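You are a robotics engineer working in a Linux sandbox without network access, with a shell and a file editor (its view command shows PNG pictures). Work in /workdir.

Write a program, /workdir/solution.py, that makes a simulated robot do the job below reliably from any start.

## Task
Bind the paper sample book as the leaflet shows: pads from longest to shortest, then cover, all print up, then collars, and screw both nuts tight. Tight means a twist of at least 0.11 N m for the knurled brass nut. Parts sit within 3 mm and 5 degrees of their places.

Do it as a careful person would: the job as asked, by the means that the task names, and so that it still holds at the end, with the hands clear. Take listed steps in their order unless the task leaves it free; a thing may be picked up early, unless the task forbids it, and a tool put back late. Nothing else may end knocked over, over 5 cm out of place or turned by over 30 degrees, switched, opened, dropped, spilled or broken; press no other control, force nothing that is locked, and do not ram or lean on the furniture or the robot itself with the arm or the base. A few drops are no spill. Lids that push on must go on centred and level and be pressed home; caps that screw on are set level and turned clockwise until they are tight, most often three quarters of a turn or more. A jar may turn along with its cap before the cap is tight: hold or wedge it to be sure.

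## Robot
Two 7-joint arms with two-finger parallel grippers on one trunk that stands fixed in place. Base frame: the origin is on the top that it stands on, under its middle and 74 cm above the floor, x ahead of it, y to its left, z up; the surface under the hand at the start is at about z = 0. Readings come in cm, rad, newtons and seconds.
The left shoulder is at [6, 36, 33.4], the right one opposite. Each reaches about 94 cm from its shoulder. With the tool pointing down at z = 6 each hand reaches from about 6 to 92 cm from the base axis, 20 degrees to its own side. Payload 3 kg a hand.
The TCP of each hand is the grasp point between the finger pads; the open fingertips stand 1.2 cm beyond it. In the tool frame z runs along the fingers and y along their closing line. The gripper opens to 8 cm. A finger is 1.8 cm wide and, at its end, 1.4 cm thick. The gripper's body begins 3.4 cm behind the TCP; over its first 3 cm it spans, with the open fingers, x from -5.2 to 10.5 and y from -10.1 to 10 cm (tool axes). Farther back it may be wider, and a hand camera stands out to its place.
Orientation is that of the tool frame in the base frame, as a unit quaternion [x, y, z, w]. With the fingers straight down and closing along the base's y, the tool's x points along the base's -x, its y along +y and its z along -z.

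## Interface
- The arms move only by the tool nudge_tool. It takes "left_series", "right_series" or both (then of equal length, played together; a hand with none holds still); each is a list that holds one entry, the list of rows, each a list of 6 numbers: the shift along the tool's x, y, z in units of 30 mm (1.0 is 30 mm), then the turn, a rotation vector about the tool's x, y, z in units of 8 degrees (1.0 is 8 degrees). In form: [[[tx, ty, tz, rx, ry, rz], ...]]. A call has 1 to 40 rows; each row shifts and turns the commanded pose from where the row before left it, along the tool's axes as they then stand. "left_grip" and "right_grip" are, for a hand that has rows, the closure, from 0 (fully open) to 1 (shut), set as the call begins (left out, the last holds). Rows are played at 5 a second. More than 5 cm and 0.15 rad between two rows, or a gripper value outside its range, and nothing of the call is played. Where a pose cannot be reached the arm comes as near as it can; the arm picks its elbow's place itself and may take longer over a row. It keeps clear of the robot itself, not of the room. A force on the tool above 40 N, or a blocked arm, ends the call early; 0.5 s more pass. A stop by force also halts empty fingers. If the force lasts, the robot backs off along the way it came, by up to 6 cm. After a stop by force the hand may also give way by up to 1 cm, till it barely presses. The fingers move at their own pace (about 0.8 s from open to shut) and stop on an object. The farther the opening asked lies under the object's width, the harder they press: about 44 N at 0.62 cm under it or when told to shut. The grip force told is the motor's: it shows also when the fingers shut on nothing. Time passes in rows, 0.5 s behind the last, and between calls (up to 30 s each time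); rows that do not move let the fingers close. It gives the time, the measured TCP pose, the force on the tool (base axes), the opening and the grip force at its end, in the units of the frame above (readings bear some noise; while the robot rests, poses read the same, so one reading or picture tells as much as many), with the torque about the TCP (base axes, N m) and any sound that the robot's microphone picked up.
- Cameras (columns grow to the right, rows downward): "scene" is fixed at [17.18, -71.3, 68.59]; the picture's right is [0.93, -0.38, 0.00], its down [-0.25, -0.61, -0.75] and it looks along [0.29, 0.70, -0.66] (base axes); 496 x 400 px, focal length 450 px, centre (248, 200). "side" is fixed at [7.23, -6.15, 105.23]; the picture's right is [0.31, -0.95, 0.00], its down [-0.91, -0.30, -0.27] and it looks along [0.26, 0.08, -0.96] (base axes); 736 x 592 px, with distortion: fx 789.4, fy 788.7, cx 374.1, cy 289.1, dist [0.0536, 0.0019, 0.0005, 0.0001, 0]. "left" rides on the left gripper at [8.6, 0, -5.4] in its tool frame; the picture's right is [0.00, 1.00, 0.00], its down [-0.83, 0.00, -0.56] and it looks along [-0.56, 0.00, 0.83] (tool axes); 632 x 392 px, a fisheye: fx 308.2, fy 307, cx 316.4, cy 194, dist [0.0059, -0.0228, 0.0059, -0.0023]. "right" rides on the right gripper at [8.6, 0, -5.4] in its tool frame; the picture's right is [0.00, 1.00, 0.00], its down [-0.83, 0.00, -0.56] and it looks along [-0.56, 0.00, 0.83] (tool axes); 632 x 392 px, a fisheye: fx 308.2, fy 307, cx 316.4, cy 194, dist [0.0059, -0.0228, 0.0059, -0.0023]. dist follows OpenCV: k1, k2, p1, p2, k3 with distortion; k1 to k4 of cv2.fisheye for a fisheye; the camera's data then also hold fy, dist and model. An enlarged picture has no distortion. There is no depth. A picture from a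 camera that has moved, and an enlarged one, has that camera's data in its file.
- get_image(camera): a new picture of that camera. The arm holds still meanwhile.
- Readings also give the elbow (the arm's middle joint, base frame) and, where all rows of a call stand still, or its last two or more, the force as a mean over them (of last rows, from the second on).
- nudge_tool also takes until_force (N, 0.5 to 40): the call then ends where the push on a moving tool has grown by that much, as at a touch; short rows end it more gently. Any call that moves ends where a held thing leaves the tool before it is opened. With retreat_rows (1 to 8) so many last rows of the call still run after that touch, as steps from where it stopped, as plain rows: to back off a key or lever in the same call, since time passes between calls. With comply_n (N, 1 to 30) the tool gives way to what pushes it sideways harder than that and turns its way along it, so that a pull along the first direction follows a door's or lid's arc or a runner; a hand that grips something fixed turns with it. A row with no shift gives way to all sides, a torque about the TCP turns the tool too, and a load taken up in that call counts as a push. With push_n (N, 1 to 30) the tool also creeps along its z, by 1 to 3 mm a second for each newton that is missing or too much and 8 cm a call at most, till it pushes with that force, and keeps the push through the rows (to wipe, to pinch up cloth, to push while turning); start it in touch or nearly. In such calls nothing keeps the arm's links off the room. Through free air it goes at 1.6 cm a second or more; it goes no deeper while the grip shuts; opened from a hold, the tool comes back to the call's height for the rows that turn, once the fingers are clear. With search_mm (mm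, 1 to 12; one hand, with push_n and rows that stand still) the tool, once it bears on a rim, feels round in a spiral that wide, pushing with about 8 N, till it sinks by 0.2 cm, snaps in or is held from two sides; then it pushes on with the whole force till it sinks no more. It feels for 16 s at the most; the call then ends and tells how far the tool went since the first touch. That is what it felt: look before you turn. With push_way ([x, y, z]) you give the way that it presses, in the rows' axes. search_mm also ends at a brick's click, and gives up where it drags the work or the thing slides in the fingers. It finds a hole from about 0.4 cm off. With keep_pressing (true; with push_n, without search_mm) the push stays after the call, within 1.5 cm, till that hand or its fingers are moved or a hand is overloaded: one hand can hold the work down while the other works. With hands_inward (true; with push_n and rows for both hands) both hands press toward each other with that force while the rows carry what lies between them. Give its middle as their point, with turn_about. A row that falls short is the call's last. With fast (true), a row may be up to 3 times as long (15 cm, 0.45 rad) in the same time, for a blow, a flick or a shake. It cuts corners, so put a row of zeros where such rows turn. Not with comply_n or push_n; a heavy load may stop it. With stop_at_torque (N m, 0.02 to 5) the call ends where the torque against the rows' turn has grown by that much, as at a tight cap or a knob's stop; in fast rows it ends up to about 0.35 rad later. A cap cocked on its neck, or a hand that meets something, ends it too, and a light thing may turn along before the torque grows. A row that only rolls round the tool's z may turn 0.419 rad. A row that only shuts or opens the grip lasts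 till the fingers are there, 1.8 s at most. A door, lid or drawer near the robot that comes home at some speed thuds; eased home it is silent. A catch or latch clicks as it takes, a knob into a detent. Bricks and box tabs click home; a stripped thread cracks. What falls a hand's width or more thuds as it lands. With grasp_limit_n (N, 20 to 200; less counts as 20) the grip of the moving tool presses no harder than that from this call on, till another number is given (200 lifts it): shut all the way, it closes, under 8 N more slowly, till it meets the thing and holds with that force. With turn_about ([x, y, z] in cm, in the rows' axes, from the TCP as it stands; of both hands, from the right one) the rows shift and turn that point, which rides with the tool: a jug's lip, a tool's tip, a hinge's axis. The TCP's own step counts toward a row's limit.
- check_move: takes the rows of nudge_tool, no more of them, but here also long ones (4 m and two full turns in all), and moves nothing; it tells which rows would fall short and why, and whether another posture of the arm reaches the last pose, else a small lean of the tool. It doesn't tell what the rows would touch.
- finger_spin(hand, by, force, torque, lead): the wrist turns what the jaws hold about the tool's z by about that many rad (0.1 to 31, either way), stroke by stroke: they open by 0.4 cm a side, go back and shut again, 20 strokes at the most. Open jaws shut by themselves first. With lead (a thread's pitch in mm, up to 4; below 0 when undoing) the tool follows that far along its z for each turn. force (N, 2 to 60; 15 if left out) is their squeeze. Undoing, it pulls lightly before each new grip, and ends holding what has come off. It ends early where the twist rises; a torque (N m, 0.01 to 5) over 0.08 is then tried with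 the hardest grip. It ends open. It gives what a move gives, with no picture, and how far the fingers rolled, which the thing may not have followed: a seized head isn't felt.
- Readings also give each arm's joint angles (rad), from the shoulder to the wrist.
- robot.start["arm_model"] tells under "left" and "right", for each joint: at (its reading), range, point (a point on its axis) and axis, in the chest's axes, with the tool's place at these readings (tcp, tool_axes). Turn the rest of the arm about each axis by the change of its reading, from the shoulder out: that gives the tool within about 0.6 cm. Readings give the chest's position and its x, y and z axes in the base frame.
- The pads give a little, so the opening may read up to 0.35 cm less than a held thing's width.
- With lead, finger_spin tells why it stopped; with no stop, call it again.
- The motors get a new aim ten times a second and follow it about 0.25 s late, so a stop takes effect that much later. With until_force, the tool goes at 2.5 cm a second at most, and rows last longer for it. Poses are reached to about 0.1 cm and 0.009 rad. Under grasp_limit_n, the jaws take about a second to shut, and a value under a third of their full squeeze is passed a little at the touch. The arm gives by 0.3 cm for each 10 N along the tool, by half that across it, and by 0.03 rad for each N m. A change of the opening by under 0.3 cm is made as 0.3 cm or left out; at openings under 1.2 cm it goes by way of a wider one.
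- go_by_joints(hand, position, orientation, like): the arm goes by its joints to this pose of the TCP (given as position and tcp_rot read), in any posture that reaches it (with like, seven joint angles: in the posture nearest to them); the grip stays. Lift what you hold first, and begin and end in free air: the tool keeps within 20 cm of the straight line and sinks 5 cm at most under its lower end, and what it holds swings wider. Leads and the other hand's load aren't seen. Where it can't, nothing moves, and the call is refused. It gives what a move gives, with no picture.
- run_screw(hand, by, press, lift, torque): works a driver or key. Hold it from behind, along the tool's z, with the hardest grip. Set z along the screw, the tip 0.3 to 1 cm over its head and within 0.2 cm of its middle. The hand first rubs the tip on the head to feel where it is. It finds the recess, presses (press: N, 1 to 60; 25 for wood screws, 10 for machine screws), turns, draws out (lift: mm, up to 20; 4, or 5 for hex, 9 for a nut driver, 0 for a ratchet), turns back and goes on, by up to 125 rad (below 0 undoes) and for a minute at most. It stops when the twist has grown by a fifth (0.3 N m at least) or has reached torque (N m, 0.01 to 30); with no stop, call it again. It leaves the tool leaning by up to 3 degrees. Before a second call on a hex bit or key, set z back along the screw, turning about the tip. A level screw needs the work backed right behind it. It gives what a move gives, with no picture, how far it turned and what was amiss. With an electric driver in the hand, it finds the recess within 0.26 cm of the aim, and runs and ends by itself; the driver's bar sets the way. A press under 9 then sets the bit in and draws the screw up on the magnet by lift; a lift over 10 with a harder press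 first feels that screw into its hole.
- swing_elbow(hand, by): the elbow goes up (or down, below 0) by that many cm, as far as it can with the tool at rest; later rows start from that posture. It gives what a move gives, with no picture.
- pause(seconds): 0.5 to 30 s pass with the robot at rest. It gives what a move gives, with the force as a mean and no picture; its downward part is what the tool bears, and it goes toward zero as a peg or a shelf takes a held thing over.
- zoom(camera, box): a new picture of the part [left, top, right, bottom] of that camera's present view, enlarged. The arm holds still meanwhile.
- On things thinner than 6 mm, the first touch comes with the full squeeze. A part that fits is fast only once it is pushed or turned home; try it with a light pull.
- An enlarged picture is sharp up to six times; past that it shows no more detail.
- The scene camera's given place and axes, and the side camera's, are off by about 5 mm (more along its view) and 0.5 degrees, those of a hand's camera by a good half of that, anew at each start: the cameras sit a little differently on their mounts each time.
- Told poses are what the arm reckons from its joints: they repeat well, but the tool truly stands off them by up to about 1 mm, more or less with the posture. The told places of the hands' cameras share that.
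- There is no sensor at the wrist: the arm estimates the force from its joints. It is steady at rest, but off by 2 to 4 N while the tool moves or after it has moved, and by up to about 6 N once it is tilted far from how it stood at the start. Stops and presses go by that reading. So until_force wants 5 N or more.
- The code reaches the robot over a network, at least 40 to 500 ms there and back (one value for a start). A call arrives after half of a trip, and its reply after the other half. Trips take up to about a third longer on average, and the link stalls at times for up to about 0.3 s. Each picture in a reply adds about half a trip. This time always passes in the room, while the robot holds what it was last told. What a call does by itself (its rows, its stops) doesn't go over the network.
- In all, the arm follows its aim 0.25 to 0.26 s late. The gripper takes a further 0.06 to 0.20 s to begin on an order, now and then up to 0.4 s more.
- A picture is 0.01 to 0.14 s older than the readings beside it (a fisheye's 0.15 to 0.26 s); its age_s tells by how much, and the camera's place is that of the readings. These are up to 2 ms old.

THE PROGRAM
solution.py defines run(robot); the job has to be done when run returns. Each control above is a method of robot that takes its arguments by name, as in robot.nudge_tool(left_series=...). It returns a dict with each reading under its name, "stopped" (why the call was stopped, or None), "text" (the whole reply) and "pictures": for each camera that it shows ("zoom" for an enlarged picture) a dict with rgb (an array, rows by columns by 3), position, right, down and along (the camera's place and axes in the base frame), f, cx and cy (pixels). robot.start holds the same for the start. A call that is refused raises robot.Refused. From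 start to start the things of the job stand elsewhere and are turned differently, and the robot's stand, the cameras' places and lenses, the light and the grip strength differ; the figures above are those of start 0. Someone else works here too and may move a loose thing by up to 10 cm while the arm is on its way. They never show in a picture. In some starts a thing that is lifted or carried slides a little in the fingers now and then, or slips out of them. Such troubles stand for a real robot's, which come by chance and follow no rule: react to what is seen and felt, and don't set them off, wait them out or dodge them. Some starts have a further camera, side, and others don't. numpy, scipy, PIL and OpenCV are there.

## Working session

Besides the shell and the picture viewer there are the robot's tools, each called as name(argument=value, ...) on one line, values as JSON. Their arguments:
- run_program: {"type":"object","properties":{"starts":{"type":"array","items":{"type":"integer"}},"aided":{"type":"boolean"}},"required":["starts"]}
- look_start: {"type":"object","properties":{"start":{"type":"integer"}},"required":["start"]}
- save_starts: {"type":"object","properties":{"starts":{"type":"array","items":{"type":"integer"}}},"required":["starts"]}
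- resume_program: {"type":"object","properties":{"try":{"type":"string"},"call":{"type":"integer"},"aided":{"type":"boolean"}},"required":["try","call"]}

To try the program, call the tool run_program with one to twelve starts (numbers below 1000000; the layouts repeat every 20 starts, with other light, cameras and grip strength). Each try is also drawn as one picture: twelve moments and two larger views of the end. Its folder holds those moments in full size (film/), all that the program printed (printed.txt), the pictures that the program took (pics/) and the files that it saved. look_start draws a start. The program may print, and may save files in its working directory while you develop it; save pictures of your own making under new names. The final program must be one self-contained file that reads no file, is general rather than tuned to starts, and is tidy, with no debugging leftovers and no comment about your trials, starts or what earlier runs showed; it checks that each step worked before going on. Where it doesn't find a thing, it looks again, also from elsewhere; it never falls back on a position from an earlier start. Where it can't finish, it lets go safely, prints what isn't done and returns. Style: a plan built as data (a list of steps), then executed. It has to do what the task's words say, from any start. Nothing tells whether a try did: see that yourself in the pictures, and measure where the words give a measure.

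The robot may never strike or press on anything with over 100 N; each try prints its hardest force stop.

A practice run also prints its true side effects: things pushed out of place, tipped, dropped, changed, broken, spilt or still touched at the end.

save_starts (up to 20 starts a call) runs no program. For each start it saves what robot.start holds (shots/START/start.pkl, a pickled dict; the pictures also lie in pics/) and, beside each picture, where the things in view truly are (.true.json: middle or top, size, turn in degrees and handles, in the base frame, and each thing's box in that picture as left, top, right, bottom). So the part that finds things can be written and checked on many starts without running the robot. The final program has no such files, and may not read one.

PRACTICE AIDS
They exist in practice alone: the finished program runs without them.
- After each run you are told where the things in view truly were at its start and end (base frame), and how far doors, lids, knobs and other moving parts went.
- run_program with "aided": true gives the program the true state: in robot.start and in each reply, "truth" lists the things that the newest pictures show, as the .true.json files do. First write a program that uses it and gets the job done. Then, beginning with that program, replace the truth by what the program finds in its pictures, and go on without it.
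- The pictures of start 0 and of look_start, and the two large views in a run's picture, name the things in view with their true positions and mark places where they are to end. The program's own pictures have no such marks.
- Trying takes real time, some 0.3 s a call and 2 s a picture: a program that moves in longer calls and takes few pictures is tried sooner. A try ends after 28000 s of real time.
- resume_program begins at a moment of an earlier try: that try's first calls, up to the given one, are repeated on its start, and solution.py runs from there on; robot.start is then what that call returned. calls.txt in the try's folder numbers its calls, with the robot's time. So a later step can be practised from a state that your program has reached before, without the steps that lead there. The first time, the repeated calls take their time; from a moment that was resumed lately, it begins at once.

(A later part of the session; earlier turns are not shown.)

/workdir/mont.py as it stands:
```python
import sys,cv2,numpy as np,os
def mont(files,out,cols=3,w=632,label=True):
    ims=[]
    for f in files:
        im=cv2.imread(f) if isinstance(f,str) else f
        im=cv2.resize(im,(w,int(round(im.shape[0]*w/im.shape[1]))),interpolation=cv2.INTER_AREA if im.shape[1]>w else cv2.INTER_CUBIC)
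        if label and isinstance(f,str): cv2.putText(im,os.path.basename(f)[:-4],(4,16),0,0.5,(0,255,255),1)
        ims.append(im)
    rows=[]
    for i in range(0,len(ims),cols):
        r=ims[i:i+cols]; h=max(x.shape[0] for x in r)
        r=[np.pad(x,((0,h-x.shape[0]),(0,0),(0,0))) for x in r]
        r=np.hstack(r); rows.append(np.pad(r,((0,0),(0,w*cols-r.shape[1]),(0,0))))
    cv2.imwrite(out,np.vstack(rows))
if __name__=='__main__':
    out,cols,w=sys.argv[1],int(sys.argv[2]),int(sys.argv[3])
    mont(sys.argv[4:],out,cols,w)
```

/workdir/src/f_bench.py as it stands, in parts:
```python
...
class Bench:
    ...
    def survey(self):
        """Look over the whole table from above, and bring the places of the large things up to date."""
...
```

run_program(starts=[71,73,75,76,79,60], aided=true)

```text
start 71: the program ran to its end; ended at 858 s after 755 calls; force stops 0; side effects: pad pink is still touched; picture: runs/037_start71/film.png
truly, at the start (base frame, cm): back board with posts middle [29.5, -3.0, 3.9], turned -90.0 degrees; purple paper pad middle [32.2, 25.5, 1.9], turned -90.0 degrees; blue paper pad middle [40.8, -31.5, 1.9], turned -90.0 degrees; green paper pad middle [23.6, -31.5, 1.9], turned -90.0 degrees; yellow paper pad middle [49.4, 25.5, 1.9], turned -90.0 degrees; orange paper pad middle [49.4, -31.5, 1.9], turned -90.0 degrees; red paper pad middle [23.6, 25.5, 1.9], turned -90.0 degrees; pink paper pad middle [40.8, 25.5, 1.9], turned -90.0 degrees; white paper pad middle [32.2, -31.5, 1.9], turned -90.0 degrees; front cover middle [44.0, 5.5, 1.8], turned -90.0 degrees; steel collar middle [49.9, -16.9, 0.4], turned 30.0 degrees; steel collar middle [45.4, -8.5, 1.2], turned -56.0 degrees; knurled brass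 nut middle [49.6, 6.4, 0.7], turned -151.0 degrees; knurled brass nut middle [39.3, -6.1, 0.7], turned -85.0 degrees; left pad board middle [36.5, 25.5, 0.8], turned -90.0 degrees; sample book leaflet middle [62.6, -3.0, 13.3], turned -90.0 degrees
truly, at the end (base frame, cm): back board with posts middle [29.4, -2.9, 3.9], turned -90.0 degrees; purple paper pad middle [29.4, -2.7, 1.0], turned -90.0 degrees; blue paper pad middle [29.5, -1.9, 1.6], turned -89.0 degrees; green paper pad middle [29.5, -1.2, 2.2], turned -90.0 degrees; yellow paper pad middle [29.5, -0.5, 2.8], turned -90.0 degrees; orange paper pad middle [29.4, 0.2, 3.4], turned -90.0 degrees; red paper pad middle [30.1, 1.1, 6.2], turned -83.0 degrees; pink paper pad middle [30.1, -0.6, 8.6], turned -84.0 degrees; white paper pad middle [32.2, -31.5, 1.9], turned -90.0 degrees; front cover middle [44.0, 5.5, 1.8], turned -90.0 degrees; steel collar middle [49.9, -16.9, 0.4], turned 30.0 degrees; steel collar middle [45.4, -8.5, 1.2], turned -56.0 degrees; knurled brass nut middle [49.6, 6.4, 0.7], turned -151.0 degrees; knurled brass nut middle [39.3, -6.1, 0.7], turned -85.0 degrees; green work mat middle [29.5, -3.0, 0.2], turned -90.0 degrees; cover board middle [44.0, -3.0, 0.8], turned -90.0 degrees
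put on the purple pad: the purple pad slipped out of the fingers
put on the purple pad: there is no room for the fingers at the purple pad
put on the purple pad: there is no room for the fingers at the purple pad
put on the purple pad: there is no room for the fingers at the purple pad
put on the purple pad: the purple pad is not to be seen lying print up
put on the blue pad: the blue pad slipped out of the fingers
put on the green pad: the green pad slipped out of the fingers
put on the yellow pad: the yellow pad slipped out of the fingers
put on the red pad: the red pad slipped out of the fingers
put on the pink pad: the pink pad slipped out of the fingers
put on the pink pad: the posts are not where they were
put on the pink pad: the posts are not where they were
put on the pink pad: the posts are not where they were
put on the pink pad: the posts are not where they were
put on the pink pad: the posts are not where they were

start 73: the program crashed; ended at 537 s after 415 calls; force stops 0; side effects: pad purple is still touched; pad blue is still touched; picture: runs/037_start73/film.png
truly, at the start (base frame, cm): back board with posts middle [29.5, 2.0, 3.9], turned -90.0 degrees; purple paper pad middle [32.2, 30.5, 1.9], turned -90.0 degrees; blue paper pad middle [40.8, -26.5, 1.9], turned -90.0 degrees; green paper pad middle [23.6, -26.5, 1.9], turned -90.0 degrees; yellow paper pad middle [49.4, 30.5, 1.9], turned -90.0 degrees; orange paper pad middle [49.4, -26.5, 1.9], turned -90.0 degrees; red paper pad middle [23.6, 30.5, 1.9], turned -90.0 degrees; pink paper pad middle [40.8, 30.5, 1.9], turned -90.0 degrees; white paper pad middle [32.2, -26.5, 1.9], turned -90.0 degrees; front cover middle [44.0, 10.5, 1.8], turned -90.0 degrees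; steel collar middle [49.6, -6.6, 0.4], turned 74.0 degrees; steel collar middle [39.5, -3.6, 0.4], turned -174.0 degrees; knurled brass nut middle [45.1, -13.1, 0.7], turned 0.0 degrees; knurled brass nut middle [38.2, 1.1, 0.7], turned 60.0 degrees; left pad board middle [36.5, 30.5, 0.8], turned -90.0 degrees; sample book leaflet middle [62.6, 2.0, 13.3], turned -90.0 degrees
truly, at the end (base frame, cm): back board with posts middle [29.4, -4.1, 3.9], turned -99.0 degrees; purple paper pad middle [23.1, -1.5, 8.1], turned -99.0 degrees; blue paper pad middle [22.9, -2.5, 8.7], turned -99.0 degrees; green paper pad middle [23.6, -26.5, 1.9], turned -90.0 degrees; yellow paper pad middle [49.4, 30.5, 1.9], turned -90.0 degrees; orange paper pad middle [49.4, -26.5, 1.9], turned -90.0 degrees; red paper pad middle [23.6, 30.5, 1.9], turned -90.0 degrees; pink paper pad middle [40.8, 30.5, 1.9], turned -90.0 degrees; white paper pad middle [32.2, -26.5, 1.9], turned -90.0 degrees; front cover middle [44.0, 10.5, 1.8], turned -90.0 degrees; steel collar middle [49.6, -6.6, 0.4], turned 74.0 degrees; steel collar middle [39.5, -3.6, 0.4], turned -174.0 degrees; knurled brass nut middle [45.1, -13.1, 0.7], turned 0.0 degrees; knurled brass nut middle [38.2, 1.1, 0.7], turned 60.0 degrees; green work mat middle [29.5, 2.0, 0.2], turned -90.0 degrees; cover board middle [44.0, 2.0, 0.8], turned -90.0 degrees
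d: the purple pad slipped out of the fingers
put on the purple pad: the posts are not where they were
put on the blue pad: the blue pad slipped out of the fingers
put on the blue pad: the posts are not where they were
put on the blue pad: the blue pad hides the posts
put on the blue pad: the blue pad sits askew in the fingers
put on the blue pad: the blue pad hides the posts
Traceback (most recent call last):
  File "solution.py", line 1850, in run
    try: _run0(robot)
         ~~~~~^^^^^^^
  File "solution.py", line 1708, in run
    if not binder.carry_out(step):
           ~~~~~~~~~~~~~~~~^^^^^^
  File "solution.py", line 1840, in _carry
    return _carry0(self, step)
  File "solution.py", line 1680, in carry_out
    step.action(self, *step.arguments)
    ~~~~~~~~~~~^^^^^^^^^^^^^^^^^^^^^^^
  File "solution.py", line 1541, in add_sheet
    self.slide_on()
    ~~~~~~~~~~~~~^^
  File "solution.py", line 1500, in slide_on
    self.enter(ENTRY_DEPTH)
    ~~~~~~~~~~^^^^^^^^^^^^^
  File "solution.py", line 1472, in enter
    self.sight_posts()
    ~~~~~~~~~~~~~~~~^^
  File "solution.py", line 1463, in sight_posts
    view = self.check_load(hand)
  File "solution.py", line 1775, in _w
    t = time.time(); r = f0(self, *a, **k); after(self, a, r, time.time() - t); return r
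                         ~~^^^^^^^^^^^^^^^
  File "solution.py", line 1322, in check_load
    match = identify([view], thing.shape, poses, freedom, play=1.2, good=0.65, axes=tool.R)
  File "solution.py", line 1770, in identify
    t = time.time(); m = _identify0(views, shape, poses, freedom, play, good, axes)
                         ~~~~~~~~~~^^^^^^^^^^^^^^^^^^^^^^^^^^^^^^^^^^^^^^^^^^^^^^^^
  File "solution.py", line 587, in identify
    starts = likeliest(patch, shape, poses, bonus=near)[:8]
             ~~~~~~~~~^^^^^^^^^^^^^^^^^^^^^^^^^^^^^^^^^
  File "solution.py", line 570, in likeliest
    matches = [peak(view, sweep(view, shape, pose, colour) + bonus, pose) for pose in poses]
                          ~~~~~^^^^^^^^^^^^^^^^^^^^^^^^^^^
  File "solution.py", line 535, in sweep
    kernel = np.zeros((2 * half + 1, 2 * half + 1, 2), np.float32)
numpy._core._exceptions._ArrayMemoryError: Unable to allocate 5.04 GiB for an array with shape (26009, 26009, 2) and data type float32

start 75: the program ran to its end; ended at 239 s after 111 calls; force stops 0; side effects: none; picture: runs/037_start75/film.png
truly, at the start (base frame, cm): back board with posts middle [29.5, 2.0, 3.9], turned -90.0 degrees; purple paper pad middle [31.4, 29.2, 1.9], turned -89.0 degrees; blue paper pad middle [41.3, -27.6, 1.9], turned -89.0 degrees; green paper pad middle [24.1, -28.0, 1.9], turned -89.0 degrees; yellow paper pad middle [48.6, 29.6, 1.9], turned -89.0 degrees; orange paper pad middle [49.9, -27.4, 1.9], turned -89.0 degrees; red paper pad middle [22.8, 29.0, 1.9], turned -89.0 degrees; pink paper pad middle [40.0, 29.4, 1.9], turned -89.0 degrees; white paper pad middle [32.7, -27.8, 1.9], turned -89.0 degrees; front cover middle [44.8, 10.9, 1.8], turned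 -88.0 degrees; steel collar middle [39.6, -6.1, 0.4], turned 129.0 degrees; steel collar middle [39.5, -2.8, 0.4], turned 25.0 degrees; knurled brass nut middle [48.6, 1.4, 1.5], turned -94.0 degrees; knurled brass nut middle [45.2, -13.2, 0.7], turned 174.0 degrees; sample book leaflet middle [62.4, 1.4, 13.3], turned -89.0 degrees; right pad board middle [36.9, -27.7, 0.8], turned -89.0 degrees
truly, at the end (base frame, cm): back board with posts middle [29.5, 2.0, 3.9], turned -90.0 degrees; purple paper pad middle [35.5, 2.4, 0.6], turned -90.0 degrees; blue paper pad middle [41.3, -27.6, 1.9], turned -89.0 degrees; green paper pad middle [24.1, -28.0, 1.9], turned -89.0 degrees; yellow paper pad middle [48.6, 29.6, 1.9], turned -89.0 degrees; orange paper pad middle [49.9, -27.4, 1.9], turned -89.0 degrees; red paper pad middle [22.8, 29.0, 1.9], turned -89.0 degrees; pink paper pad middle [40.0, 29.4, 1.9], turned -89.0 degrees; white paper pad middle [32.7, -27.8, 1.9], turned -89.0 degrees; front cover middle [44.8, 10.9, 1.8], turned -88.0 degrees; steel collar middle [39.6, -6.1, 0.4], turned 129.0 degrees; steel collar middle [39.5, -2.8, 0.4], turned 25.0 degrees; knurled brass nut middle [48.6, 1.4, 1.5], turned -94.0 degrees; knurled brass nut middle [45.2, -13.2, 0.7], turned 174.0 degrees; teal t-shirt middle [43.3, -58.0, 3.0], its own corners (two of the hem, then the upper outer ends) [[35.6, -55.9, 0.2], [42.2, -60.9, 0.5], [42.1, -66.6, 0.1], [37.8, -49.1, 0.1]], the middle of its top edge [53.2, -60.5, 0.9], 18% lying open
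put on the purple pad: the purple pad slipped out of the fingers
put on the purple pad: neither hand can get at the purple pad
put on the purple pad: neither hand can get at the purple pad
put on the purple pad: neither hand can get at the purple pad
put on the purple pad: neither hand can get at the purple pad
put on the purple pad: neither hand can get at the purple pad

start 76: the program ran to its end; ended at 941 s after 755 calls; force stops 0; side effects: none; picture: runs/037_start76/film.png
truly, at the start (base frame, cm): back board with posts middle [30.2, -4.8, 3.9], turned -88.0 degrees; purple paper pad middle [32.2, 25.5, 1.9], turned -90.0 degrees; blue paper pad middle [40.8, -31.5, 1.9], turned -90.0 degrees; green paper pad middle [23.6, -31.5, 1.9], turned -90.0 degrees; yellow paper pad middle [49.4, 25.5, 1.9], turned -90.0 degrees; orange paper pad middle [49.4, -31.5, 1.9], turned -90.0 degrees; red paper pad middle [23.6, 25.5, 1.9], turned -90.0 degrees; pink paper pad middle [40.8, 25.5, 1.9], turned -90.0 degrees; white paper pad middle [32.2, -31.5, 1.9], turned -90.0 degrees; front cover middle [45.6, 6.5, 1.8], turned -93.0 degrees; steel collar middle [46.1, -9.1, 1.2], turned -1.0 degrees; steel collar middle [38.5, -4.6, 0.4], turned 99.0 degrees; knurled brass nut middle [48.5, -5.8, 1.5], turned 74.0 degrees; knurled brass nut middle [49.7, -18.2, 0.7], turned 169.0 degrees; sample book leaflet middle [62.6, -3.0, 13.3], turned -90.0 degrees; right pad board middle [36.5, -31.5, 0.8], turned -90.0 degrees
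truly, at the end (base frame, cm): back board with posts middle [30.0, -4.7, 3.9], turned -84.0 degrees; purple paper pad middle [30.0, -4.5, 1.0], turned -84.0 degrees; blue paper pad middle [30.0, -3.8, 1.6], turned -84.0 degrees; green paper pad middle [29.8, -3.0, 2.2], turned -85.0 degrees; yellow paper pad middle [29.8, -2.4, 2.8], turned -85.0 degrees; orange paper pad middle [29.7, -1.7, 3.4], turned -85.0 degrees; red paper pad middle [29.6, -1.0, 4.0], turned -85.0 degrees; pink paper pad middle [29.6, -0.3, 4.6], turned -84.0 degrees; white paper pad middle [29.6, 0.4, 5.2], turned -84.0 degrees; front cover middle [34.5, 6.6, 0.5], turned -83.0 degrees; steel collar middle [46.1, -9.1, 1.2], turned -1.0 degrees; steel collar middle [38.5, -4.6, 0.4], turned 99.0 degrees; knurled brass nut middle [48.5, -5.8, 1.5], turned 74.0 degrees; knurled brass nut middle [49.7, -18.2, 0.7], turned 169.0 degrees; green work mat middle [30.2, -4.8, 0.2], turned -88.0 degrees; cover board middle [45.1, -2.0, 0.8], turned -93.0 degrees
put on the purple pad: the purple pad slipped out of the fingers
put on the green pad: the green pad slipped out of the fingers
put on the yellow pad: the yellow pad slipped out of the fingers
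put on the orange pad: the orange pad slipped out of the fingers
put on the orange pad: the orange pad slipped out of the fingers
put on the orange pad: there is no room for the fingers at the orange pad
put on the red pad: the red pad slipped out of the fingers
put on the red pad: the red pad is not to be seen lying print up
put on the pink pad: the pink pad slipped out of the fingers
put on the white pad: the white pad slipped out of the fingers
put on the cover: the cover slipped out of the fingers
put on the cover: the fingers did not close on the cover
put on the cover: the cover is not to be seen lying print up
put on the cover: the cover is not to be seen lying print up
put on the cover: the fingers did not close on the cover
put on the cover: the fingers did not close on the cover

start 79: the program crashed; ended at 395 s after 302 calls; force stops 0; side effects: pad purple is still touched; pad blue is still touched; picture: runs/037_start79/film.png
truly, at the start (base frame, cm): back board with posts middle [29.5, -3.0, 3.9], turned -90.0 degrees; purple paper pad middle [32.3, 23.7, 1.9], turned -90.0 degrees; blue paper pad middle [40.9, -33.3, 1.9], turned -90.0 degrees; green paper pad middle [23.7, -33.3, 1.9], turned -90.0 degrees; yellow paper pad middle [49.5, 23.7, 1.9], turned -90.0 degrees; orange paper pad middle [49.5, -33.3, 1.9], turned -90.0 degrees; red paper pad middle [23.7, 23.7, 1.9], turned -90.0 degrees; pink paper pad middle [40.9, 23.7, 1.9], turned -90.0 degrees; white paper pad middle [32.3, -33.3, 1.9], turned -90.0 degrees; front cover middle [44.0, 5.5, 1.8], turned -90.0 degrees; steel collar middle [39.5, -4.0, 0.4], turned 79.0 degrees; steel collar middle [49.4, -1.9, 0.4], turned -123.0 degrees; knurled brass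 nut middle [38.4, -11.2, 0.9], turned 82.0 degrees; knurled brass nut middle [49.2, -17.7, 0.7], turned -65.0 degrees; sample book leaflet middle [62.7, -4.8, 13.3], turned -90.0 degrees; right pad board middle [36.6, -33.3, 0.8], turned -90.0 degrees
truly, at the end (base frame, cm): back board with posts middle [28.8, -2.9, 3.9], turned -87.0 degrees; purple paper pad middle [35.3, -1.2, 7.7], turned -86.0 degrees; blue paper pad middle [35.3, -1.9, 8.3], turned -87.0 degrees; green paper pad middle [23.7, -33.3, 1.9], turned -90.0 degrees; yellow paper pad middle [49.5, 23.7, 1.9], turned -90.0 degrees; orange paper pad middle [49.5, -33.3, 1.9], turned -90.0 degrees; red paper pad middle [23.7, 23.7, 1.9], turned -90.0 degrees; pink paper pad middle [40.9, 23.7, 1.9], turned -90.0 degrees; white paper pad middle [32.3, -33.3, 1.9], turned -90.0 degrees; front cover middle [44.0, 5.5, 1.8], turned -90.0 degrees; steel collar middle [39.5, -4.0, 0.4], turned 79.0 degrees; steel collar middle [49.4, -1.9, 0.4], turned -123.0 degrees; knurled brass nut middle [38.4, -11.2, 0.9], turned 82.0 degrees; knurled brass nut middle [49.2, -17.7, 0.7], turned -65.0 degrees; green work mat middle [29.5, -3.0, 0.2], turned -90.0 degrees; cover board middle [44.0, -3.0, 0.8], turned -90.0 degrees
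put on the purple pad: the purple pad slipped out of the fingers
put on the purple pad: the purple pad slipped out of the fingers
put on the blue pad: neither hand can get at the blue pad
put on the blue pad: neither hand can get at the blue pad
put on the blue pad: the blue pad slipped out of the fingers
put on the blue pad: the blue pad sits askew in the fingers
Traceback (most recent call last):
  File "solution.py", line 1850, in run
    try: _run0(robot)
         ~~~~~^^^^^^^
  File "solution.py", line 1708, in run
    if not binder.carry_out(step):
           ~~~~~~~~~~~~~~~~^^^^^^
  File "solution.py", line 1840, in _carry
    return _carry0(self, step)
  File "solution.py", line 1680, in carry_out
    step.action(self, *step.arguments)
    ~~~~~~~~~~~^^^^^^^^^^^^^^^^^^^^^^^
  File "solution.py", line 1541, in add_sheet
    self.slide_on()
    ~~~~~~~~~~~~~^^
  File "solution.py", line 1500, in slide_on
    self.enter(ENTRY_DEPTH)
    ~~~~~~~~~~^^^^^^^^^^^^^
  File "solution.py", line 1472, in enter
    self.sight_posts()
    ~~~~~~~~~~~~~~~~^^
  File "solution.py", line 1463, in sight_posts
    view = self.check_load(hand)
  File "solution.py", line 1775, in _w
    t = time.time(); r = f0(self, *a, **k); after(self, a, r, time.time() - t); return r
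                         ~~^^^^^^^^^^^^^^^
  File "solution.py", line 1322, in check_load
    match = identify([view], thing.shape, poses, freedom, play=1.2, good=0.65, axes=tool.R)
  File "solution.py", line 1770, in identify
    t = time.time(); m = _identify0(views, shape, poses, freedom, play, good, axes)
                         ~~~~~~~~~~^^^^^^^^^^^^^^^^^^^^^^^^^^^^^^^^^^^^^^^^^^^^^^^^
  File "solution.py", line 587, in identify
    starts = likeliest(patch, shape, poses, bonus=near)[:8]
             ~~~~~~~~~^^^^^^^^^^^^^^^^^^^^^^^^^^^^^^^^^
  File "solution.py", line 570, in likeliest
    matches = [peak(view, sweep(view, shape, pose, colour) + bonus, pose) for pose in poses]
                          ~~~~~^^^^^^^^^^^^^^^^^^^^^^^^^^^
  File "solution.py", line 535, in sweep
    kernel = np.zeros((2 * half + 1, 2 * half + 1, 2), np.float32)
numpy._core._exceptions._ArrayMemoryError: Unable to allocate 4.87 GiB for an array with shape (25567, 25567, 2) and data type float32

start 60: the program ran to its end; ended at 204 s after 110 calls; force stops 0; side effects: none; picture: runs/037_start60/film.png
truly, at the start (base frame, cm): back board with posts middle [29.5, 2.0, 3.9], turned -90.0 degrees; purple paper pad middle [32.2, 30.5, 1.9], turned -90.0 degrees; blue paper pad middle [40.8, -26.5, 1.9], turned -90.0 degrees; green paper pad middle [23.6, -26.5, 1.9], turned -90.0 degrees; yellow paper pad middle [49.4, 30.5, 1.9], turned -90.0 degrees; orange paper pad middle [49.4, -26.5, 1.9], turned -90.0 degrees; red paper pad middle [23.6, 30.5, 1.9], turned -90.0 degrees; pink paper pad middle [40.8, 30.5, 1.9], turned -90.0 degrees; white paper pad middle [32.2, -26.5, 1.9], turned -90.0 degrees; front cover middle [45.5, 11.7, 1.8], turned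 -86.0 degrees; steel collar middle [46.7, -6.5, 1.2], turned -113.0 degrees; steel collar middle [39.5, -5.0, 0.4], turned 124.0 degrees; knurled brass nut middle [49.3, -2.6, 1.5], turned -127.0 degrees; knurled brass nut middle [49.9, 1.1, 1.5], turned 22.0 degrees; sample book leaflet middle [62.6, 2.0, 13.3], turned -90.0 degrees; right pad board middle [36.5, -26.5, 0.8], turned -90.0 degrees
truly, at the end (base frame, cm): back board with posts middle [29.5, 2.0, 3.9], turned -90.0 degrees; purple paper pad middle [35.9, 2.4, 0.6], turned -90.0 degrees; blue paper pad middle [40.8, -26.5, 1.9], turned -90.0 degrees; green paper pad middle [23.6, -26.5, 1.9], turned -90.0 degrees; yellow paper pad middle [49.4, 30.5, 1.9], turned -90.0 degrees; orange paper pad middle [49.4, -26.5, 1.9], turned -90.0 degrees; red paper pad middle [23.6, 30.5, 1.9], turned -90.0 degrees; pink paper pad middle [40.8, 30.5, 1.9], turned -90.0 degrees; white paper pad middle [32.2, -26.5, 1.9], turned -90.0 degrees; front cover middle [45.5, 11.7, 1.8], turned -86.0 degrees; steel collar middle [46.7, -6.5, 1.2], turned -113.0 degrees; steel collar middle [39.5, -5.0, 0.4], turned 124.0 degrees; knurled brass nut middle [49.3, -2.6, 1.5], turned -127.0 degrees; knurled brass nut middle [49.9, 1.1, 1.5], turned 22.0 degrees; teal t-shirt middle [43.4, -58.0, 3.0], its own corners (two of the hem, then the upper outer ends) [[35.6, -55.9, 0.2], [42.2, -60.9, 0.5], [42.1, -66.6, 0.1], [37.8, -49.1, 0.1]], the middle of its top edge [53.2, -60.5, 0.9], 18% lying open
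put on the purple pad: the purple pad slipped out of the fingers
put on the purple pad: neither hand can get at the purple pad
put on the purple pad: neither hand can get at the purple pad
put on the purple pad: neither hand can get at the purple pad
put on the purple pad: neither hand can get at the purple pad
put on the purple pad: neither hand can get at the purple pad
```

```bash
cd /workdir && cat > lg.sh <<'E'
#!/bin/bash
# lg.sh run "from regex" nth lines [width]
f=$(ls -d /workdir/runs/$1*)/log.txt; n=$(grep -nE "$2" $f | sed -n "${3:-1}p" | cut -d: -f1)
tail -n +$n $f | grep -vE "boards|keep_posture|settle<|survey[0-9]|open<survey|<return_to" | head -${4:-20} | sed -E 's/ M\[[^]]*\]//; s/ +\[(-?[0-9.]+ ){6}-?[0-9.]+\]$//; s/ r[0-9]+ \[/ [/; s/ +$//; s/ [0-9.]+s vs / vs /; s/paper *//; s/^ +//' | cut -c1-${5:-170}
E
chmod +x lg.sh; ./lg.sh 037_start71 "TESTDROP red" 1 14; echo; ./lg.sh 037_start71 "TESTDROP purple" 1 26;  echo; ./lg.sh 037_start76 "TESTDROP cover" 1 40
```

```text
!! TESTDROP cover travel [35.87 6.50 8.92]
#680 l travel<sight_posts<enter t819.0 [34.31 5.11 10.02] y-92 p10 o6.29/0 F[0 -2 -1]
!! SETBACK the cover slipped out of the fingers
#682 l rise<clear_hands t820.8 [34.31 5.12 14.01] y-92 p10 o6.29/0 F[0 -1 -1]
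fit170 match_posts<find_book<survey s0.78 [29.37 4.20 7.52] y94.9 T0.0 0.1s
fit172 match_sheet<find_sheet<add_sheet s0.69 [35.87 6.54 0.44] y86.7 T0.5 vs front cover [-0.03 0.04 -0.06] y-93 T0
fit173 refine<find_sheet<add_sheet s0.68 [35.87 6.54 0.43] y86.8 T0.5 vs front cover [-0.03 0.04 -0.07] y-93 T0
refined cover 0.67 [35.91 6.56 0.45] y86.5 T0.0
grasp 1.4s left cover ('cost 1.88', '[1.56 -0.00 1.39]', 'pitch -10', '[-0.17 0.00 -0.98]', 7.0)
#692 l travel<pick_up<add_sheet t836.6 [35.90 8.16 5.39] y-94 p-10 o6.94/0 F[0 -2 1]
fit174 refine<last_look<pick_up s0.74 [35.85 6.53 0.36] y86.6 T0.4 vs front cover [-0.05 0.03 -0.14] y-93 T0
refined cover 0.74 [35.85 6.50 0.45] y86.6 T0.0
#695 l feel<pick_up<add_sheet t841.5 [35.81 8.12 1.86] y-94 p-10 o6.94/0 F[-1 -1 0]
#696 l close<pick_up<add_sheet t843.0 [35.82 8.11 1.95] y-94 p-10 o0.00/21 F[0 0 4]
#697 l open<pick_up<add_sheet t844.4 [35.84 8.09 1.85] y-94 p-10 o7.01/0 F[-1 -1 0]
!! SETBACK the fingers did not close on the cover
#699 l rise<clear_hands t848.3 [35.86 8.09 14.03] y-94 p-10 o7.01/0 F[-0 2 0]
fit175 match_posts<find_book<survey s0.77 [29.33 4.11 7.52] y94.9 T0.0 0.1s
fit177 match_sheet<find_sheet<add_sheet s0.64 [58.82 -13.29 1.56] y74.4 T11.5 vs knurled bras [9.12 4.91 0.86] y169 T0
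#709 l travel<stand_over<find_sheet t867.7 [54.51 -22.39 17.17] y-116 p25 o1.52/0 F[-1 -2 1]
fit178 match_sheet<find_sheet<add_sheet s0.35 [59.01 -13.37 1.41] y74.4 T11.7 vs knurled bras [9.31 4.83 0.71] y169 T0
!! SETBACK the cover is not to be seen lying print up
fit179 match_posts<find_book<survey s0.77 [29.27 4.18 7.52] y94.9 T0.0 0.1s
fit181 match_sheet<find_sheet<add_sheet s0.65 [59.83 -13.68 0.62] y74.4 T11.4 vs knurled bras [10.13 4.52 -0.08] y169 T0
#719 l travel<stand_over<find_sheet t880.5 [59.73 -13.72 19.92] y4 p-15 o1.52/0 F[0 -1 2]
fit182 match_sheet<find_sheet<add_sheet s0.36 [59.77 -13.65 0.66] y74.4 T11.5 vs knurled bras [10.07 4.55 -0.04] y169 T0
!! SETBACK the cover is not to be seen lying print up
fit183 match_posts<find_book<survey s0.77 [29.28 4.16 7.52] y95.0 T0.0 0.1s
fit185 match_sheet<find_sheet<add_sheet s0.67 [35.24 6.60 0.17] y89.5 T0.3 vs front cover [0.04 0.10 -0.33] y-90 T0
fit186 refine<find_sheet<add_sheet s0.67 [35.25 6.61 0.14] y89.5 T0.3 vs front cover [0.05 0.11 -0.36] y-90 T0
refined cover 0.67 [35.23 6.60 0.45] y89.7 T0.0
grasp 1.8s left cover ('cost 2.02', '[1.08 -0.00 1.51]', 'pitch -25', '[-0.42 0.00 -0.91]', 7.0)
#730 l travel<pick_up<add_sheet t898.2 [35.10 7.66 5.43] y-91 p-25 o6.99/0 F[-0 -0 2]
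fit187 refine<last_look<pick_up s0.66 [35.17 6.53 0.35] y89.6 T0.1 vs front cover [-0.03 0.03 -0.15] y-90 T0
refined cover 0.66 [35.17 6.53 0.45] y89.7 T0.0
#734 l feel<pick_up<add_sheet t904.1 [35.11 7.63 1.96] y-91 p-25 o6.99/0 F[1 -0 2]
#735 l close<pick_up<add_sheet t905.6 [35.18 7.66 2.06] y-90 p-25 o0.00/22 F[3 0 5]
#736 l open<pick_up<add_sheet t907.4 [35.19 7.67 2.07] y-90 p-25 o7.02/0 F[1 -2 1]
!! SETBACK the fingers did not close on the cover
#738 l rise<clear_hands t911.3 [35.13 7.70 13.98] y-90 p-25 o7.02/0 F[1 0 1]tail: invalid number of lines: ‘+’
tail: invalid number of lines: ‘+’
```

```bash
cd /workdir && grep -E "TESTDROP|SETBACK|STEP" runs/037_start71/log.txt | cut -c1-80 | head -30; ./lg.sh 037_start71 "red pad slipped" 1 9; echo; ./lg.sh 037_start71 "purple pad slipped" 1 22; ls runs/037_start76/dbg | grep -E "^(17[1-9]|18[0-5]).*jpg" | tr '\n' ' '
```

```text
== STEP 0 find the parts calls 0 clock 0 real 0
== STEP 1 put on the purple pad calls 51 clock 71 real 141
!! SETBACK the purple pad slipped out of the fingers
!! SETBACK there is no room for the fingers at the purple pad
!! SETBACK there is no room for the fingers at the purple pad
!! SETBACK there is no room for the fingers at the purple pad
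!! SETBACK the purple pad is not to be seen lying print up
== STEP 2 put on the blue pad calls 169 clock 232 real 306
!! TESTDROP blue pad travel [40.50 -29.23 5.57]
!! SETBACK the blue pad slipped out of the fingers
== STEP 3 put on the green pad calls 226 clock 307 real 377
!! TESTDROP green pad travel [23.68 -31.57 5.25]
!! SETBACK the green pad slipped out of the fingers
== STEP 4 put on the yellow pad calls 415 clock 423 real 509
!! TESTDROP yellow pad entered [29.45 -0.69 6.88]
!! SETBACK the yellow pad slipped out of the fingers
== STEP 5 put on the orange pad calls 484 clock 510 real 601
== STEP 6 put on the red pad calls 521 clock 559 real 652
!! SETBACK the red pad slipped out of the fingers
== STEP 7 put on the pink pad calls 577 clock 635 real 727
!! TESTDROP pink pad travel [29.46 -0.93 9.52]
!! SETBACK the pink pad slipped out of the fingers
!! SETBACK the posts are not where they were
!! SETBACK the posts are not where they were
!! SETBACK the posts are not where they were
!! SETBACK the posts are not where they were
!! SETBACK the posts are not where they were
!! SETBACK the red pad slipped out of the fingers
#543 l rise<clear_hands t588.9 [27.41 7.84 14.01] y-90 p50 o0.01/0 F[-2 1 -0]
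fit119 match_posts<find_book<survey s0.75 [29.71 6.07 7.47] y89.8 T0.0 0.2s
fit121 match_sheet<find_sheet<add_sheet s0.85 [27.11 12.58 2.58] y87.9 T14.1 vs red pa [0.21 0.18 -0.12] y-92 T14
#552 l travel<stand_over<find_sheet t600.4 [31.05 12.46 17.57] y-2 p0 o1.51/0 F[-1 0 0]
fit122 match_sheet<find_sheet<add_sheet s0.61 [27.01 12.48 2.82] y87.7 T14.7 vs red pa [0.11 0.08 0.12] y-92 T14
fit123 refine<find_sheet<add_sheet s0.60 [27.01 12.48 2.82] y87.7 T14.7 vs red pa [0.11 0.08 0.12] y-92 T14
refined red pad 0.60 [27.01 12.48 2.82] y87.7 T14.7
grasp 0.9s left red pad ('cost 0.27', '[-0.16 0.00 0.58]', 'pitch -5', '[0.17 0.00 -0.98]', 7.0)

!! SETBACK the purple pad slipped out of the fingers
#71 l rise<clear_hands t97.7 [36.11 24.30 14.03] y-90 p20 o0.00/0 F[-1 1 0]
fit015 match_posts<find_book<survey s0.77 [29.67 5.91 7.50] y90.2 T0.0 0.1s
fit017 match_sheet<find_sheet<add_sheet s0.82 [36.12 26.04 2.20] y89.5 T8.0 vs purple [0.22 0.44 0.00] y-90 T7
#80 l travel<stand_over<find_sheet t110.5 [40.10 26.03 17.16] y-1 p0 o1.50/0 F[-1 1 -0]
fit018 match_sheet<find_sheet<add_sheet s0.62 [36.02 25.53 2.35] y90.0 T7.3 vs purple [0.12 -0.07 0.15] y-90 T7
fit019 refine<find_sheet<add_sheet s0.64 [36.02 25.60 2.35] y90.4 T7.3 vs purple [0.12 -0.00 0.15] y-90 T7
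refined purple pad 0.64 [36.02 25.60 2.35] y90.4 T7.3
grasp 1.1s left purple pad ('cost 0.15', '[0.39 0.00 0.67]', 'pitch 21', '[0.34 0.00 -0.94]', 7.0)
#85 l travel<pick_up<add_sheet t116.7 [35.91 25.98 6.53] y-90 p21 o6.98/0 F[-2 1 1]
fit020 refine<last_look<pick_up s0.86 [35.96 25.60 2.24] y89.7 T8.0 vs purple [0.06 0.00 0.04] y-90 T7
refined purple pad 0.86 [35.96 25.60 2.24] y89.7 T8.0
!! SETBACK there is no room for the fingers at the purple pad
#88 l rise<clear_hands t119.5 [35.91 25.90 14.03] y-90 p21 o6.98/0 F[-1 0 -0]
fit021 match_posts<find_book<survey s0.76 [29.69 5.92 7.50] y90.1 T0.0 0.1s
fit023 match_sheet<find_sheet<add_sheet s0.81 [36.16 26.03 2.22] y89.4 T8.0 vs purple [0.26 0.43 0.02] y-90 T7
#97 l travel<stand_over<find_sheet t132.1 [40.12 26.05 17.17] y-1 p-0 o1.48/0 F[-2 -0 0]
fit024 match_sheet<find_sheet<add_sheet s0.63 [36.00 25.85 2.47] y89.2 T7.1 vs purple [0.10 0.25 0.27] y-90 T7
fit025 refine<find_sheet<add_sheet s0.75 [36.02 25.72 2.42] y89.8 T7.1 vs purple [0.12 0.12 0.22] y-90 T7
refined purple pad 0.75 [36.02 25.72 2.42] y89.8 T7.1
grasp 1.2s left purple pad ('cost 0.42', '[-1.01 0.00 0.67]', 'pitch 20', '[0.34 0.00 -0.94]', 7.0)
#102 l travel<pick_up<add_sheet t138.3 [35.94 24.67 6.57] y-90 p20 o6.99/0 F[-1 1 -0]
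171_survey.jpg 172_match_sheet.jpg 173_refine.jpg 174_refine.jpg 175_match_posts.jpg 176_survey.jpg 177_match_sheet.jpg 178_match_sheet.jpg 179_match_posts.jpg 180_survey.jpg 181_match_sheet.jpg 182_match_sheet.jpg 183_match_posts.jpg 184_survey.jpg 185_match_sheet.jpg 
```

```bash
cd /workdir && ./lg.sh 037_start71 "STEP 6" 1 50 | sed -n '9,14p;24,50p'; python3 mont.py /tmp/m1.png 2 900 runs/037_start76/dbg/{176_survey,174_refine}.jpg
```

```text
refined red pad 0.84 [23.65 25.53 1.90] y90.0 T0.0
#536 l feel<pick_up<add_sheet t581.1 [23.69 25.52 2.63] y-90 p50 o6.97/0 F[-1 0 1]
#537 l close<pick_up<add_sheet t582.6 [23.68 25.51 2.64] y-90 p50 o5.55/29 F[-1 0 0]
#538 l lift<pick_up<add_sheet t584.1 [23.63 25.55 6.10] y-90 p50 o5.55/28 F[-2 1 -0]
#541 l travel<sight_posts<enter t587.7 [27.41 7.78 11.95] y-90 p50 o2.12/0 F[-1 2 1] STOP stopped in row 12 (left hand): the held thing left the tool; the commanded pose 
!! SETBACK the red pad slipped out of the fingers
fit124 refine<last_look<pick_up s0.84 [26.96 12.38 2.63] y87.8 T14.8 vs red pa [0.06 -0.02 -0.07] y-92 T14
refined red pad 0.84 [26.96 12.38 2.63] y87.8 T14.8
#560 l feel<pick_up<add_sheet t610.3 [26.94 12.42 3.22] y-93 p-5 o7.05/0 F[0 1 0]
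#561 l close<pick_up<add_sheet t612.1 [26.93 12.41 3.22] y-92 p-5 o5.52/26 F[-0 1 -1]
#562 l lift<pick_up<add_sheet t613.7 [26.89 12.41 6.76] y-92 p-5 o5.52/27 F[0 1 -0]
#565 l travel<sight_posts<enter t616.7 [29.51 -1.70 9.26] y-90 p10 o5.52/26 F[-1 -1 -0]
fit125 check_load<sight_posts<enter s0.87 [29.49 -1.57 8.67] y89.5 T0.5 vs red pa [-0.01 0.03 -0.03] y-91 T0
hold [0.03 -0.02 0.60] mouth [-2.45 0.04 0.87]
fit126 match_posts<locate_posts<sight_posts s0.88 [29.52 5.92 7.47] y89.9 T0.0 0.0s
#568 l enter<slide_on<add_sheet t618.0 [29.55 0.72 9.25] y-90 p10 o5.52/26 F[-1 0 -0]
#570 l feel<enter<slide_on t622.9 [29.58 0.71 7.48] y-90 p10 o5.52/26 F[-0 1 -0]
fit127 check_load<enter<slide_on s0.83 [29.56 0.85 6.89] y89.8 T0.8 vs red pa [0.06 0.05 -0.01] y-90 T1
hold [0.03 -0.01 0.61] mouth [0.03 -0.06 -0.89]
#572 l pass_shoulder<slide_on<add_sheet t630.0 [29.53 0.67 6.82] y-90 p10 o5.52/26 F[-1 2 -1]
fit128 check_load<pass_shoulder<slide_on s0.78 [29.50 0.80 6.23] y89.8 T0.3 vs red pa [0.00 0.00 -0.07] y-90 T1
hold [0.03 -0.02 0.61] mouth [-0.01 -0.00 -1.54]
#574 l feel<slide_on<add_sheet t631.9 [29.49 0.69 5.34] y-90 p10 o5.52/26 F[-1 1 -0]
#575 l open<let_go_and_check<slide_on t632.8 [29.49 0.69 5.34] y-90 p10 o7.22/0 F[-1 1 0]
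#576 l let_go_and_check<slide_on<add_sheet t634.6 [29.49 0.72 8.78] y-90 p10 o7.22/0 F[-1 0 1]
fit129 refine<let_go_and_check<slide_on s0.62 [29.48 0.86 4.02] y89.7 T0.4 vs red pa [0.08 0.06 0.02] y-90 T0
refined red pad 0.61 [29.48 0.87 4.03] y89.7 T0.0
== STEP 7 put on the pink pad calls 577 clock 635 real 727
fit130 match_posts<find_book<survey s0.74 [29.70 6.06 7.47] y89.8 T0.0 0.2s
fit132 match_sheet<find_sheet<add_sheet s0.87 [40.71 25.73 1.93] y88.9 T0.6 vs pink p [0.21 0.23 0.03] y-91 T0
fit133 refine<find_sheet<add_sheet s0.87 [40.71 25.73 1.93] y88.9 T0.6 vs pink p [0.21 0.23 0.03] y-91 T0
refined pink pad 0.84 [40.58 25.61 1.90] y88.7 T0.0
grasp 0.3s left pink pad ('cost 0.14', '[0.70 0.00 0.44]', 'pitch 0', '[0.00 0.00 -1.00]', 7.0)
```

View /tmp/m1.png

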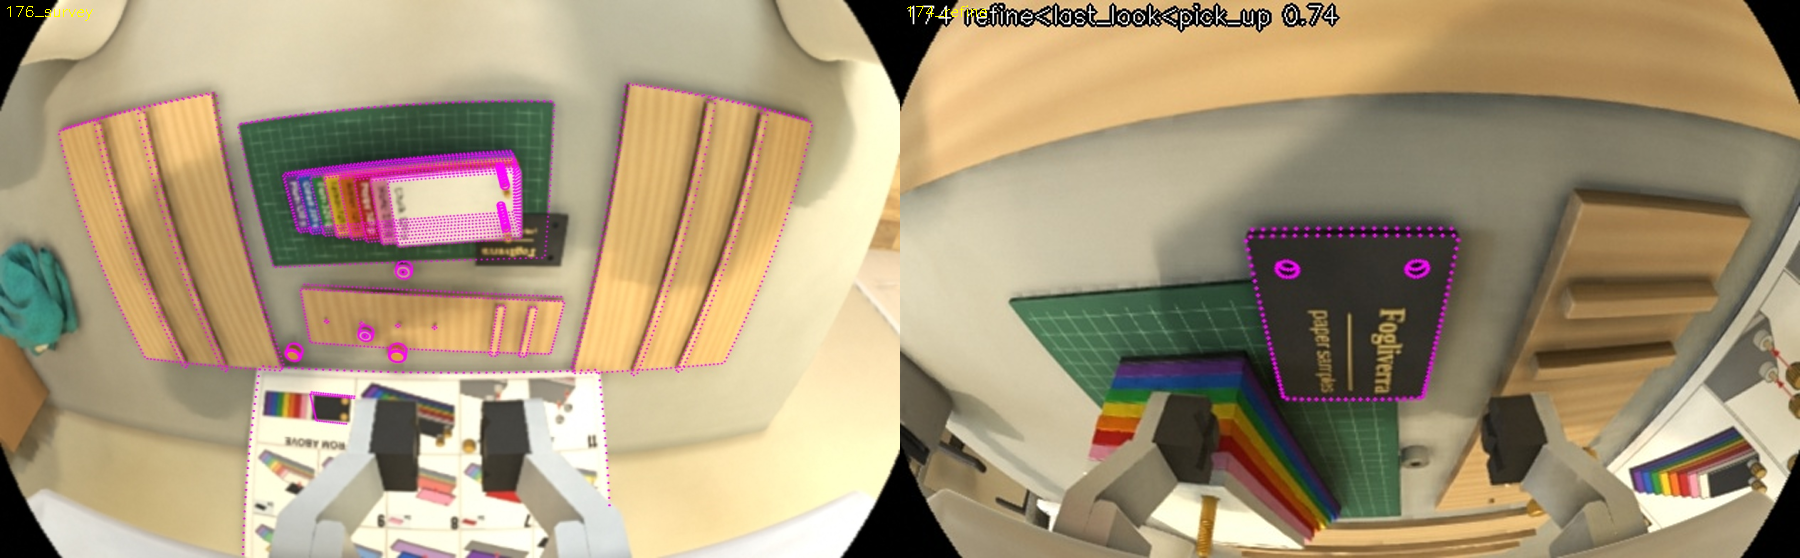

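```bash
cd /workdir && ./lg.sh 037_start73 "purple pad slipped" 1 75 150 | grep -vE "^fit.*(match_posts<find|refine<find)|^refined|^hold|rise<" | head -52; echo; ./lg.sh 037_start79 "STEP 2" 1 60 150 | grep -E "SETBACK|TESTDROP|grasp|match_sheet|close" | head -14; tail -5 runs/037_start71/log.txt | cut -c1-150;  ./lg.sh 037_start71 "TESTDROP green" 1 400 | awk '/STEP 4/{exit} {print $1,$2}' | grep -E "chk-no|grasp" | sort | uniq -c
```

```text
!! SETBACK the purple pad slipped out of the fingers
fit017 match_sheet<find_sheet<add_sheet s0.85 [34.26 12.81 1.00] y90.5 T0.8 vs purple [0.16 0.01 -0.10] y-89 T0
grasp 1.2s left purple pad ('cost 1.08', '[1.40 0.00 0.68]', 'pitch 0', '[0.00 0.00 -1.00]', 7.0)
#73 l travel<pick_up<add_sheet t110.0 [34.06 14.23 5.33] y-90 p0 o7.05/0 F[0 1 -0]
fit019 refine<last_look<pick_up s0.71 [34.11 12.80 1.04] y90.4 T0.4 vs purple [0.01 -0.00 -0.06] y-89 T0
#77 l feel<pick_up<add_sheet t115.9 [34.07 14.20 1.85] y-90 p0 o7.05/0 F[-1 0 0]
#78 l close<pick_up<add_sheet t117.6 [34.07 14.20 1.86] y-90 p0 o5.53/30 F[-1 0 1]
#79 l lift<pick_up<add_sheet t119.2 [34.03 14.21 5.34] y-90 p0 o5.53/30 F[-1 0 -1]
#82 l travel<sight_posts<enter t121.2 [36.17 3.51 9.41] y-90 p0 o5.53/30 F[0 1 -0]
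fit020 check_load<sight_posts<enter s0.88 [36.14 2.08 8.57] y90.0 T0.5 vs purple [-0.06 -0.02 -0.03] y-90 T0
fit021 match_posts<locate_posts<sight_posts s0.39 [29.58 12.04 7.55] y93.0 T0.0 0.6s
!! SETBACK the posts are not where they were
#89 l travel<put_down<clear_hands t128.2 [32.36 31.98 6.28] y-91 p-0 o5.53/30 F[-1 -0 0]
#90 l put_down<clear_hands t129.4 [32.32 32.01 3.97] y-91 p-0 o5.53/30 F[-0 -0 -1]
#91 l feel<put_down<clear_hands t132.0 [32.34 32.02 2.88] y-91 p-0 o5.53/30 F[-0 0 -0]
#92 l open<put_down<clear_hands t133.0 [32.32 32.03 2.87] y-91 p-0 o6.93/0 F[-0 0 0]
#93 l put_down<clear_hands t134.6 [32.38 32.02 6.35] y-91 p0 o6.93/0 F[-0 -0 0]
fit026 match_sheet<find_sheet<add_sheet s0.93 [32.47 30.69 1.87] y89.5 T0.1 vs purple [0.17 0.09 -0.03] y-90 T0
grasp 0.4s left purple pad ('cost 0.88', '[0.82 0.00 0.72]', 'pitch 40', '[0.64 0.00 -0.77]', 7.0)
#106 l travel<pick_up<add_sheet t151.0 [32.46 31.45 6.17] y-90 p40 o6.97/0 F[1 -0 0]
fit028 refine<last_look<pick_up s0.85 [32.26 30.67 1.93] y89.6 T0.5 vs purple [-0.04 0.07 0.03] y-90 T0
#109 l feel<pick_up<add_sheet t155.9 [32.21 31.46 2.69] y-90 p40 o6.97/0 F[2 1 -0]
#110 l close<pick_up<add_sheet t157.6 [32.21 31.46 2.67] y-90 p40 o5.54/30 F[2 1 -0]
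#111 l lift<pick_up<add_sheet t159.2 [32.24 31.44 6.14] y-90 p40 o5.54/30 F[1 -1 -1]
#114 l travel<sight_posts<enter t164.6 [28.99 -6.61 9.40] y-99 p40 o5.54/31 F[2 -1 0]
fit029 check_load<sight_posts<enter s0.91 [28.84 -7.41 8.57] y80.9 T0.2 vs purple [-0.06 -0.01 -0.03] y-99 T0
fit030 match_posts<locate_posts<sight_posts s0.83 [30.85 4.47 7.52] y80.5 T0.0 0.1s
#117 l enter<slide_on<add_sheet t166.2 [29.61 -3.28 9.46] y-99 p40 o5.54/30 F[2 -1 -1]
#119 l feel<enter<slide_on t171.2 [29.56 -3.24 7.77] y-100 p40 o5.54/30 F[1 -1 0]
fit031 check_load<enter<slide_on s0.85 [29.40 -4.04 6.95] y80.3 T0.0 vs purple [-0.00 -0.04 -0.05] y-99 T0
#121 l pass_shoulder<slide_on<add_sheet t178.4 [29.53 -3.25 7.08] y-100 p40 o5.54/30 F[1 -1 -1]
fit032 check_load<pass_shoulder<slide_on s0.84 [29.36 -4.06 6.25] y80.3 T0.4 vs purple [-0.04 0.04 -0.05] y-99 T0
#123 l feel<slide_on<add_sheet t183.0 [29.51 -3.26 2.56] y-100 p40 o5.54/30 F[1 -0 -0]
#124 l open<let_go_and_check<slide_on t184.0 [29.51 -3.26 2.56] y-100 p40 o7.24/0 F[1 -0 0]
#125 l let_go_and_check<slide_on<add_sheet t185.8 [29.54 -3.27 6.01] y-100 p40 o7.24/0 F[2 1 -1]
fit033 refine<let_go_and_check<slide_on s0.66 [29.34 -4.09 1.04] y80.3 T0.1 vs purple [-0.06 0.01 0.04] y-99 T0
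== STEP 2 put on the blue pad calls 126 clock 186 real 250
fit036 match_sheet<find_sheet<add_sheet s0.91 [40.83 -26.60 1.65] y89.6 T0.2 vs blue p [0.03 -0.10 -0.25] y-90 T0
grasp 0.4s left blue pad ('cost 0.21', '[0.39 0.00 0.67]', 'pitch 20', '[0.34 0.00 -0.94]', 7.0)
#136 l travel<pick_up<add_sheet t197.7 [40.82 -26.20 6.01] y-91 p20 o6.99/0 F[-0 1 -0]
fit038 refine<last_look<pick_up s0.88 [40.84 -26.45 1.93] y89.7 T1.4 vs blue p [0.04 0.05 0.03] y-90 T0
#139 l feel<pick_up<add_sheet t202.5 [40.86 -26.08 2.54] y-90 p20 o6.99/0 F[0 -0 1]
#140 l close<pick_up<add_sheet t204.2 [40.86 -26.08 2.55] y-90 p20 o5.53/29 F[0 0 1]
#141 l lift<pick_up<add_sheet t205.8 [40.82 -26.07 6.05] y-90 p20 o5.53/30 F[0 1 -1]
#144 l travel<sight_posts<enter t208.6 [29.20 -5.31 9.45] y-99 p20 o5.53/30 F[1 -1 -1]
!! TESTDROP blue pad travel [29.14 -5.70 8.78]
#145 l travel<sight_posts<enter t209.6 [29.21 -5.34 9.43] y-99 p20 o6.32/0 F[1 -1 -0]
!! SETBACK the blue pad slipped out of the fingers
fit041 match_sheet<find_sheet<add_sheet s0.84 [29.09 -5.69 1.48] y80.6 T0.3 vs blue p [-0.11 0.01 -0.12] y-99 T0
grasp 1.1s left blue pad ('cost 0.21', '[0.39 0.00 0.67]', 'pitch 20', '[0.34 0.00 -0.94]', 7.0)

fit038 match_sheet<find_sheet<add_sheet s0.94 [41.14 -33.07 1.23] y90.1 T0.6 vs blue p [0.24 0.23 -0.67] y-90 T0
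grasp 1.4s left blue pad None
grasp 8.2s left blue pad None
grasp 5.3s right blue pad None
!! SETBACK neither hand can get at the blue pad
fit042 match_sheet<find_sheet<add_sheet s0.93 [41.18 -33.12 1.23] y90.0 T0.5 vs blue p [0.28 0.18 -0.67] y-90 T0
grasp 1.5s left blue pad None
grasp 5.8s left blue pad None
grasp 8.5s right blue pad None
!! SETBACK neither hand can get at the blue pad
fit046 match_sheet<find_sheet<add_sheet s0.93 [41.10 -33.13 1.30] y90.0 T0.4 vs blue p [0.20 0.17 -0.60] y-90 T0
grasp 1.9s left blue pad ('cost 2.12', '[1.24 0.00 1.24]', 'pitch 10', '[0.17 0.00 -0.98]', 6.3)
#168 l close<pick_up<add_sheet t244.0 [40.80 -32.18 3.17] y-90 p10 o5.51/28 F[1 -1 0]
!! TESTDROP blue pad across [29.46 -4.51 8.52]
  fit173 check_load<sight_posts<enter s0.97 [30.17 -0.52 8.58] y96.1 T0.2 0.0s vs pink paper p [0.07 0.08 -0.02] y-84 T0
  hold [-0.00 -0.02 1.01] mouth [-2.30 0.06 0.72]
  fit174 match_posts<locate_posts<sight_posts s0.56 [29.55 5.89 8.14] y96.7 T0.0 0.3s 
!! SETBACK the posts are not where they were
== END real 940 rss 191 MB
     60 chk-no reaches<can_reach<reachable
      1 grasp 0.4s
      1 grasp 11.3s
      1 grasp 7.5s
```

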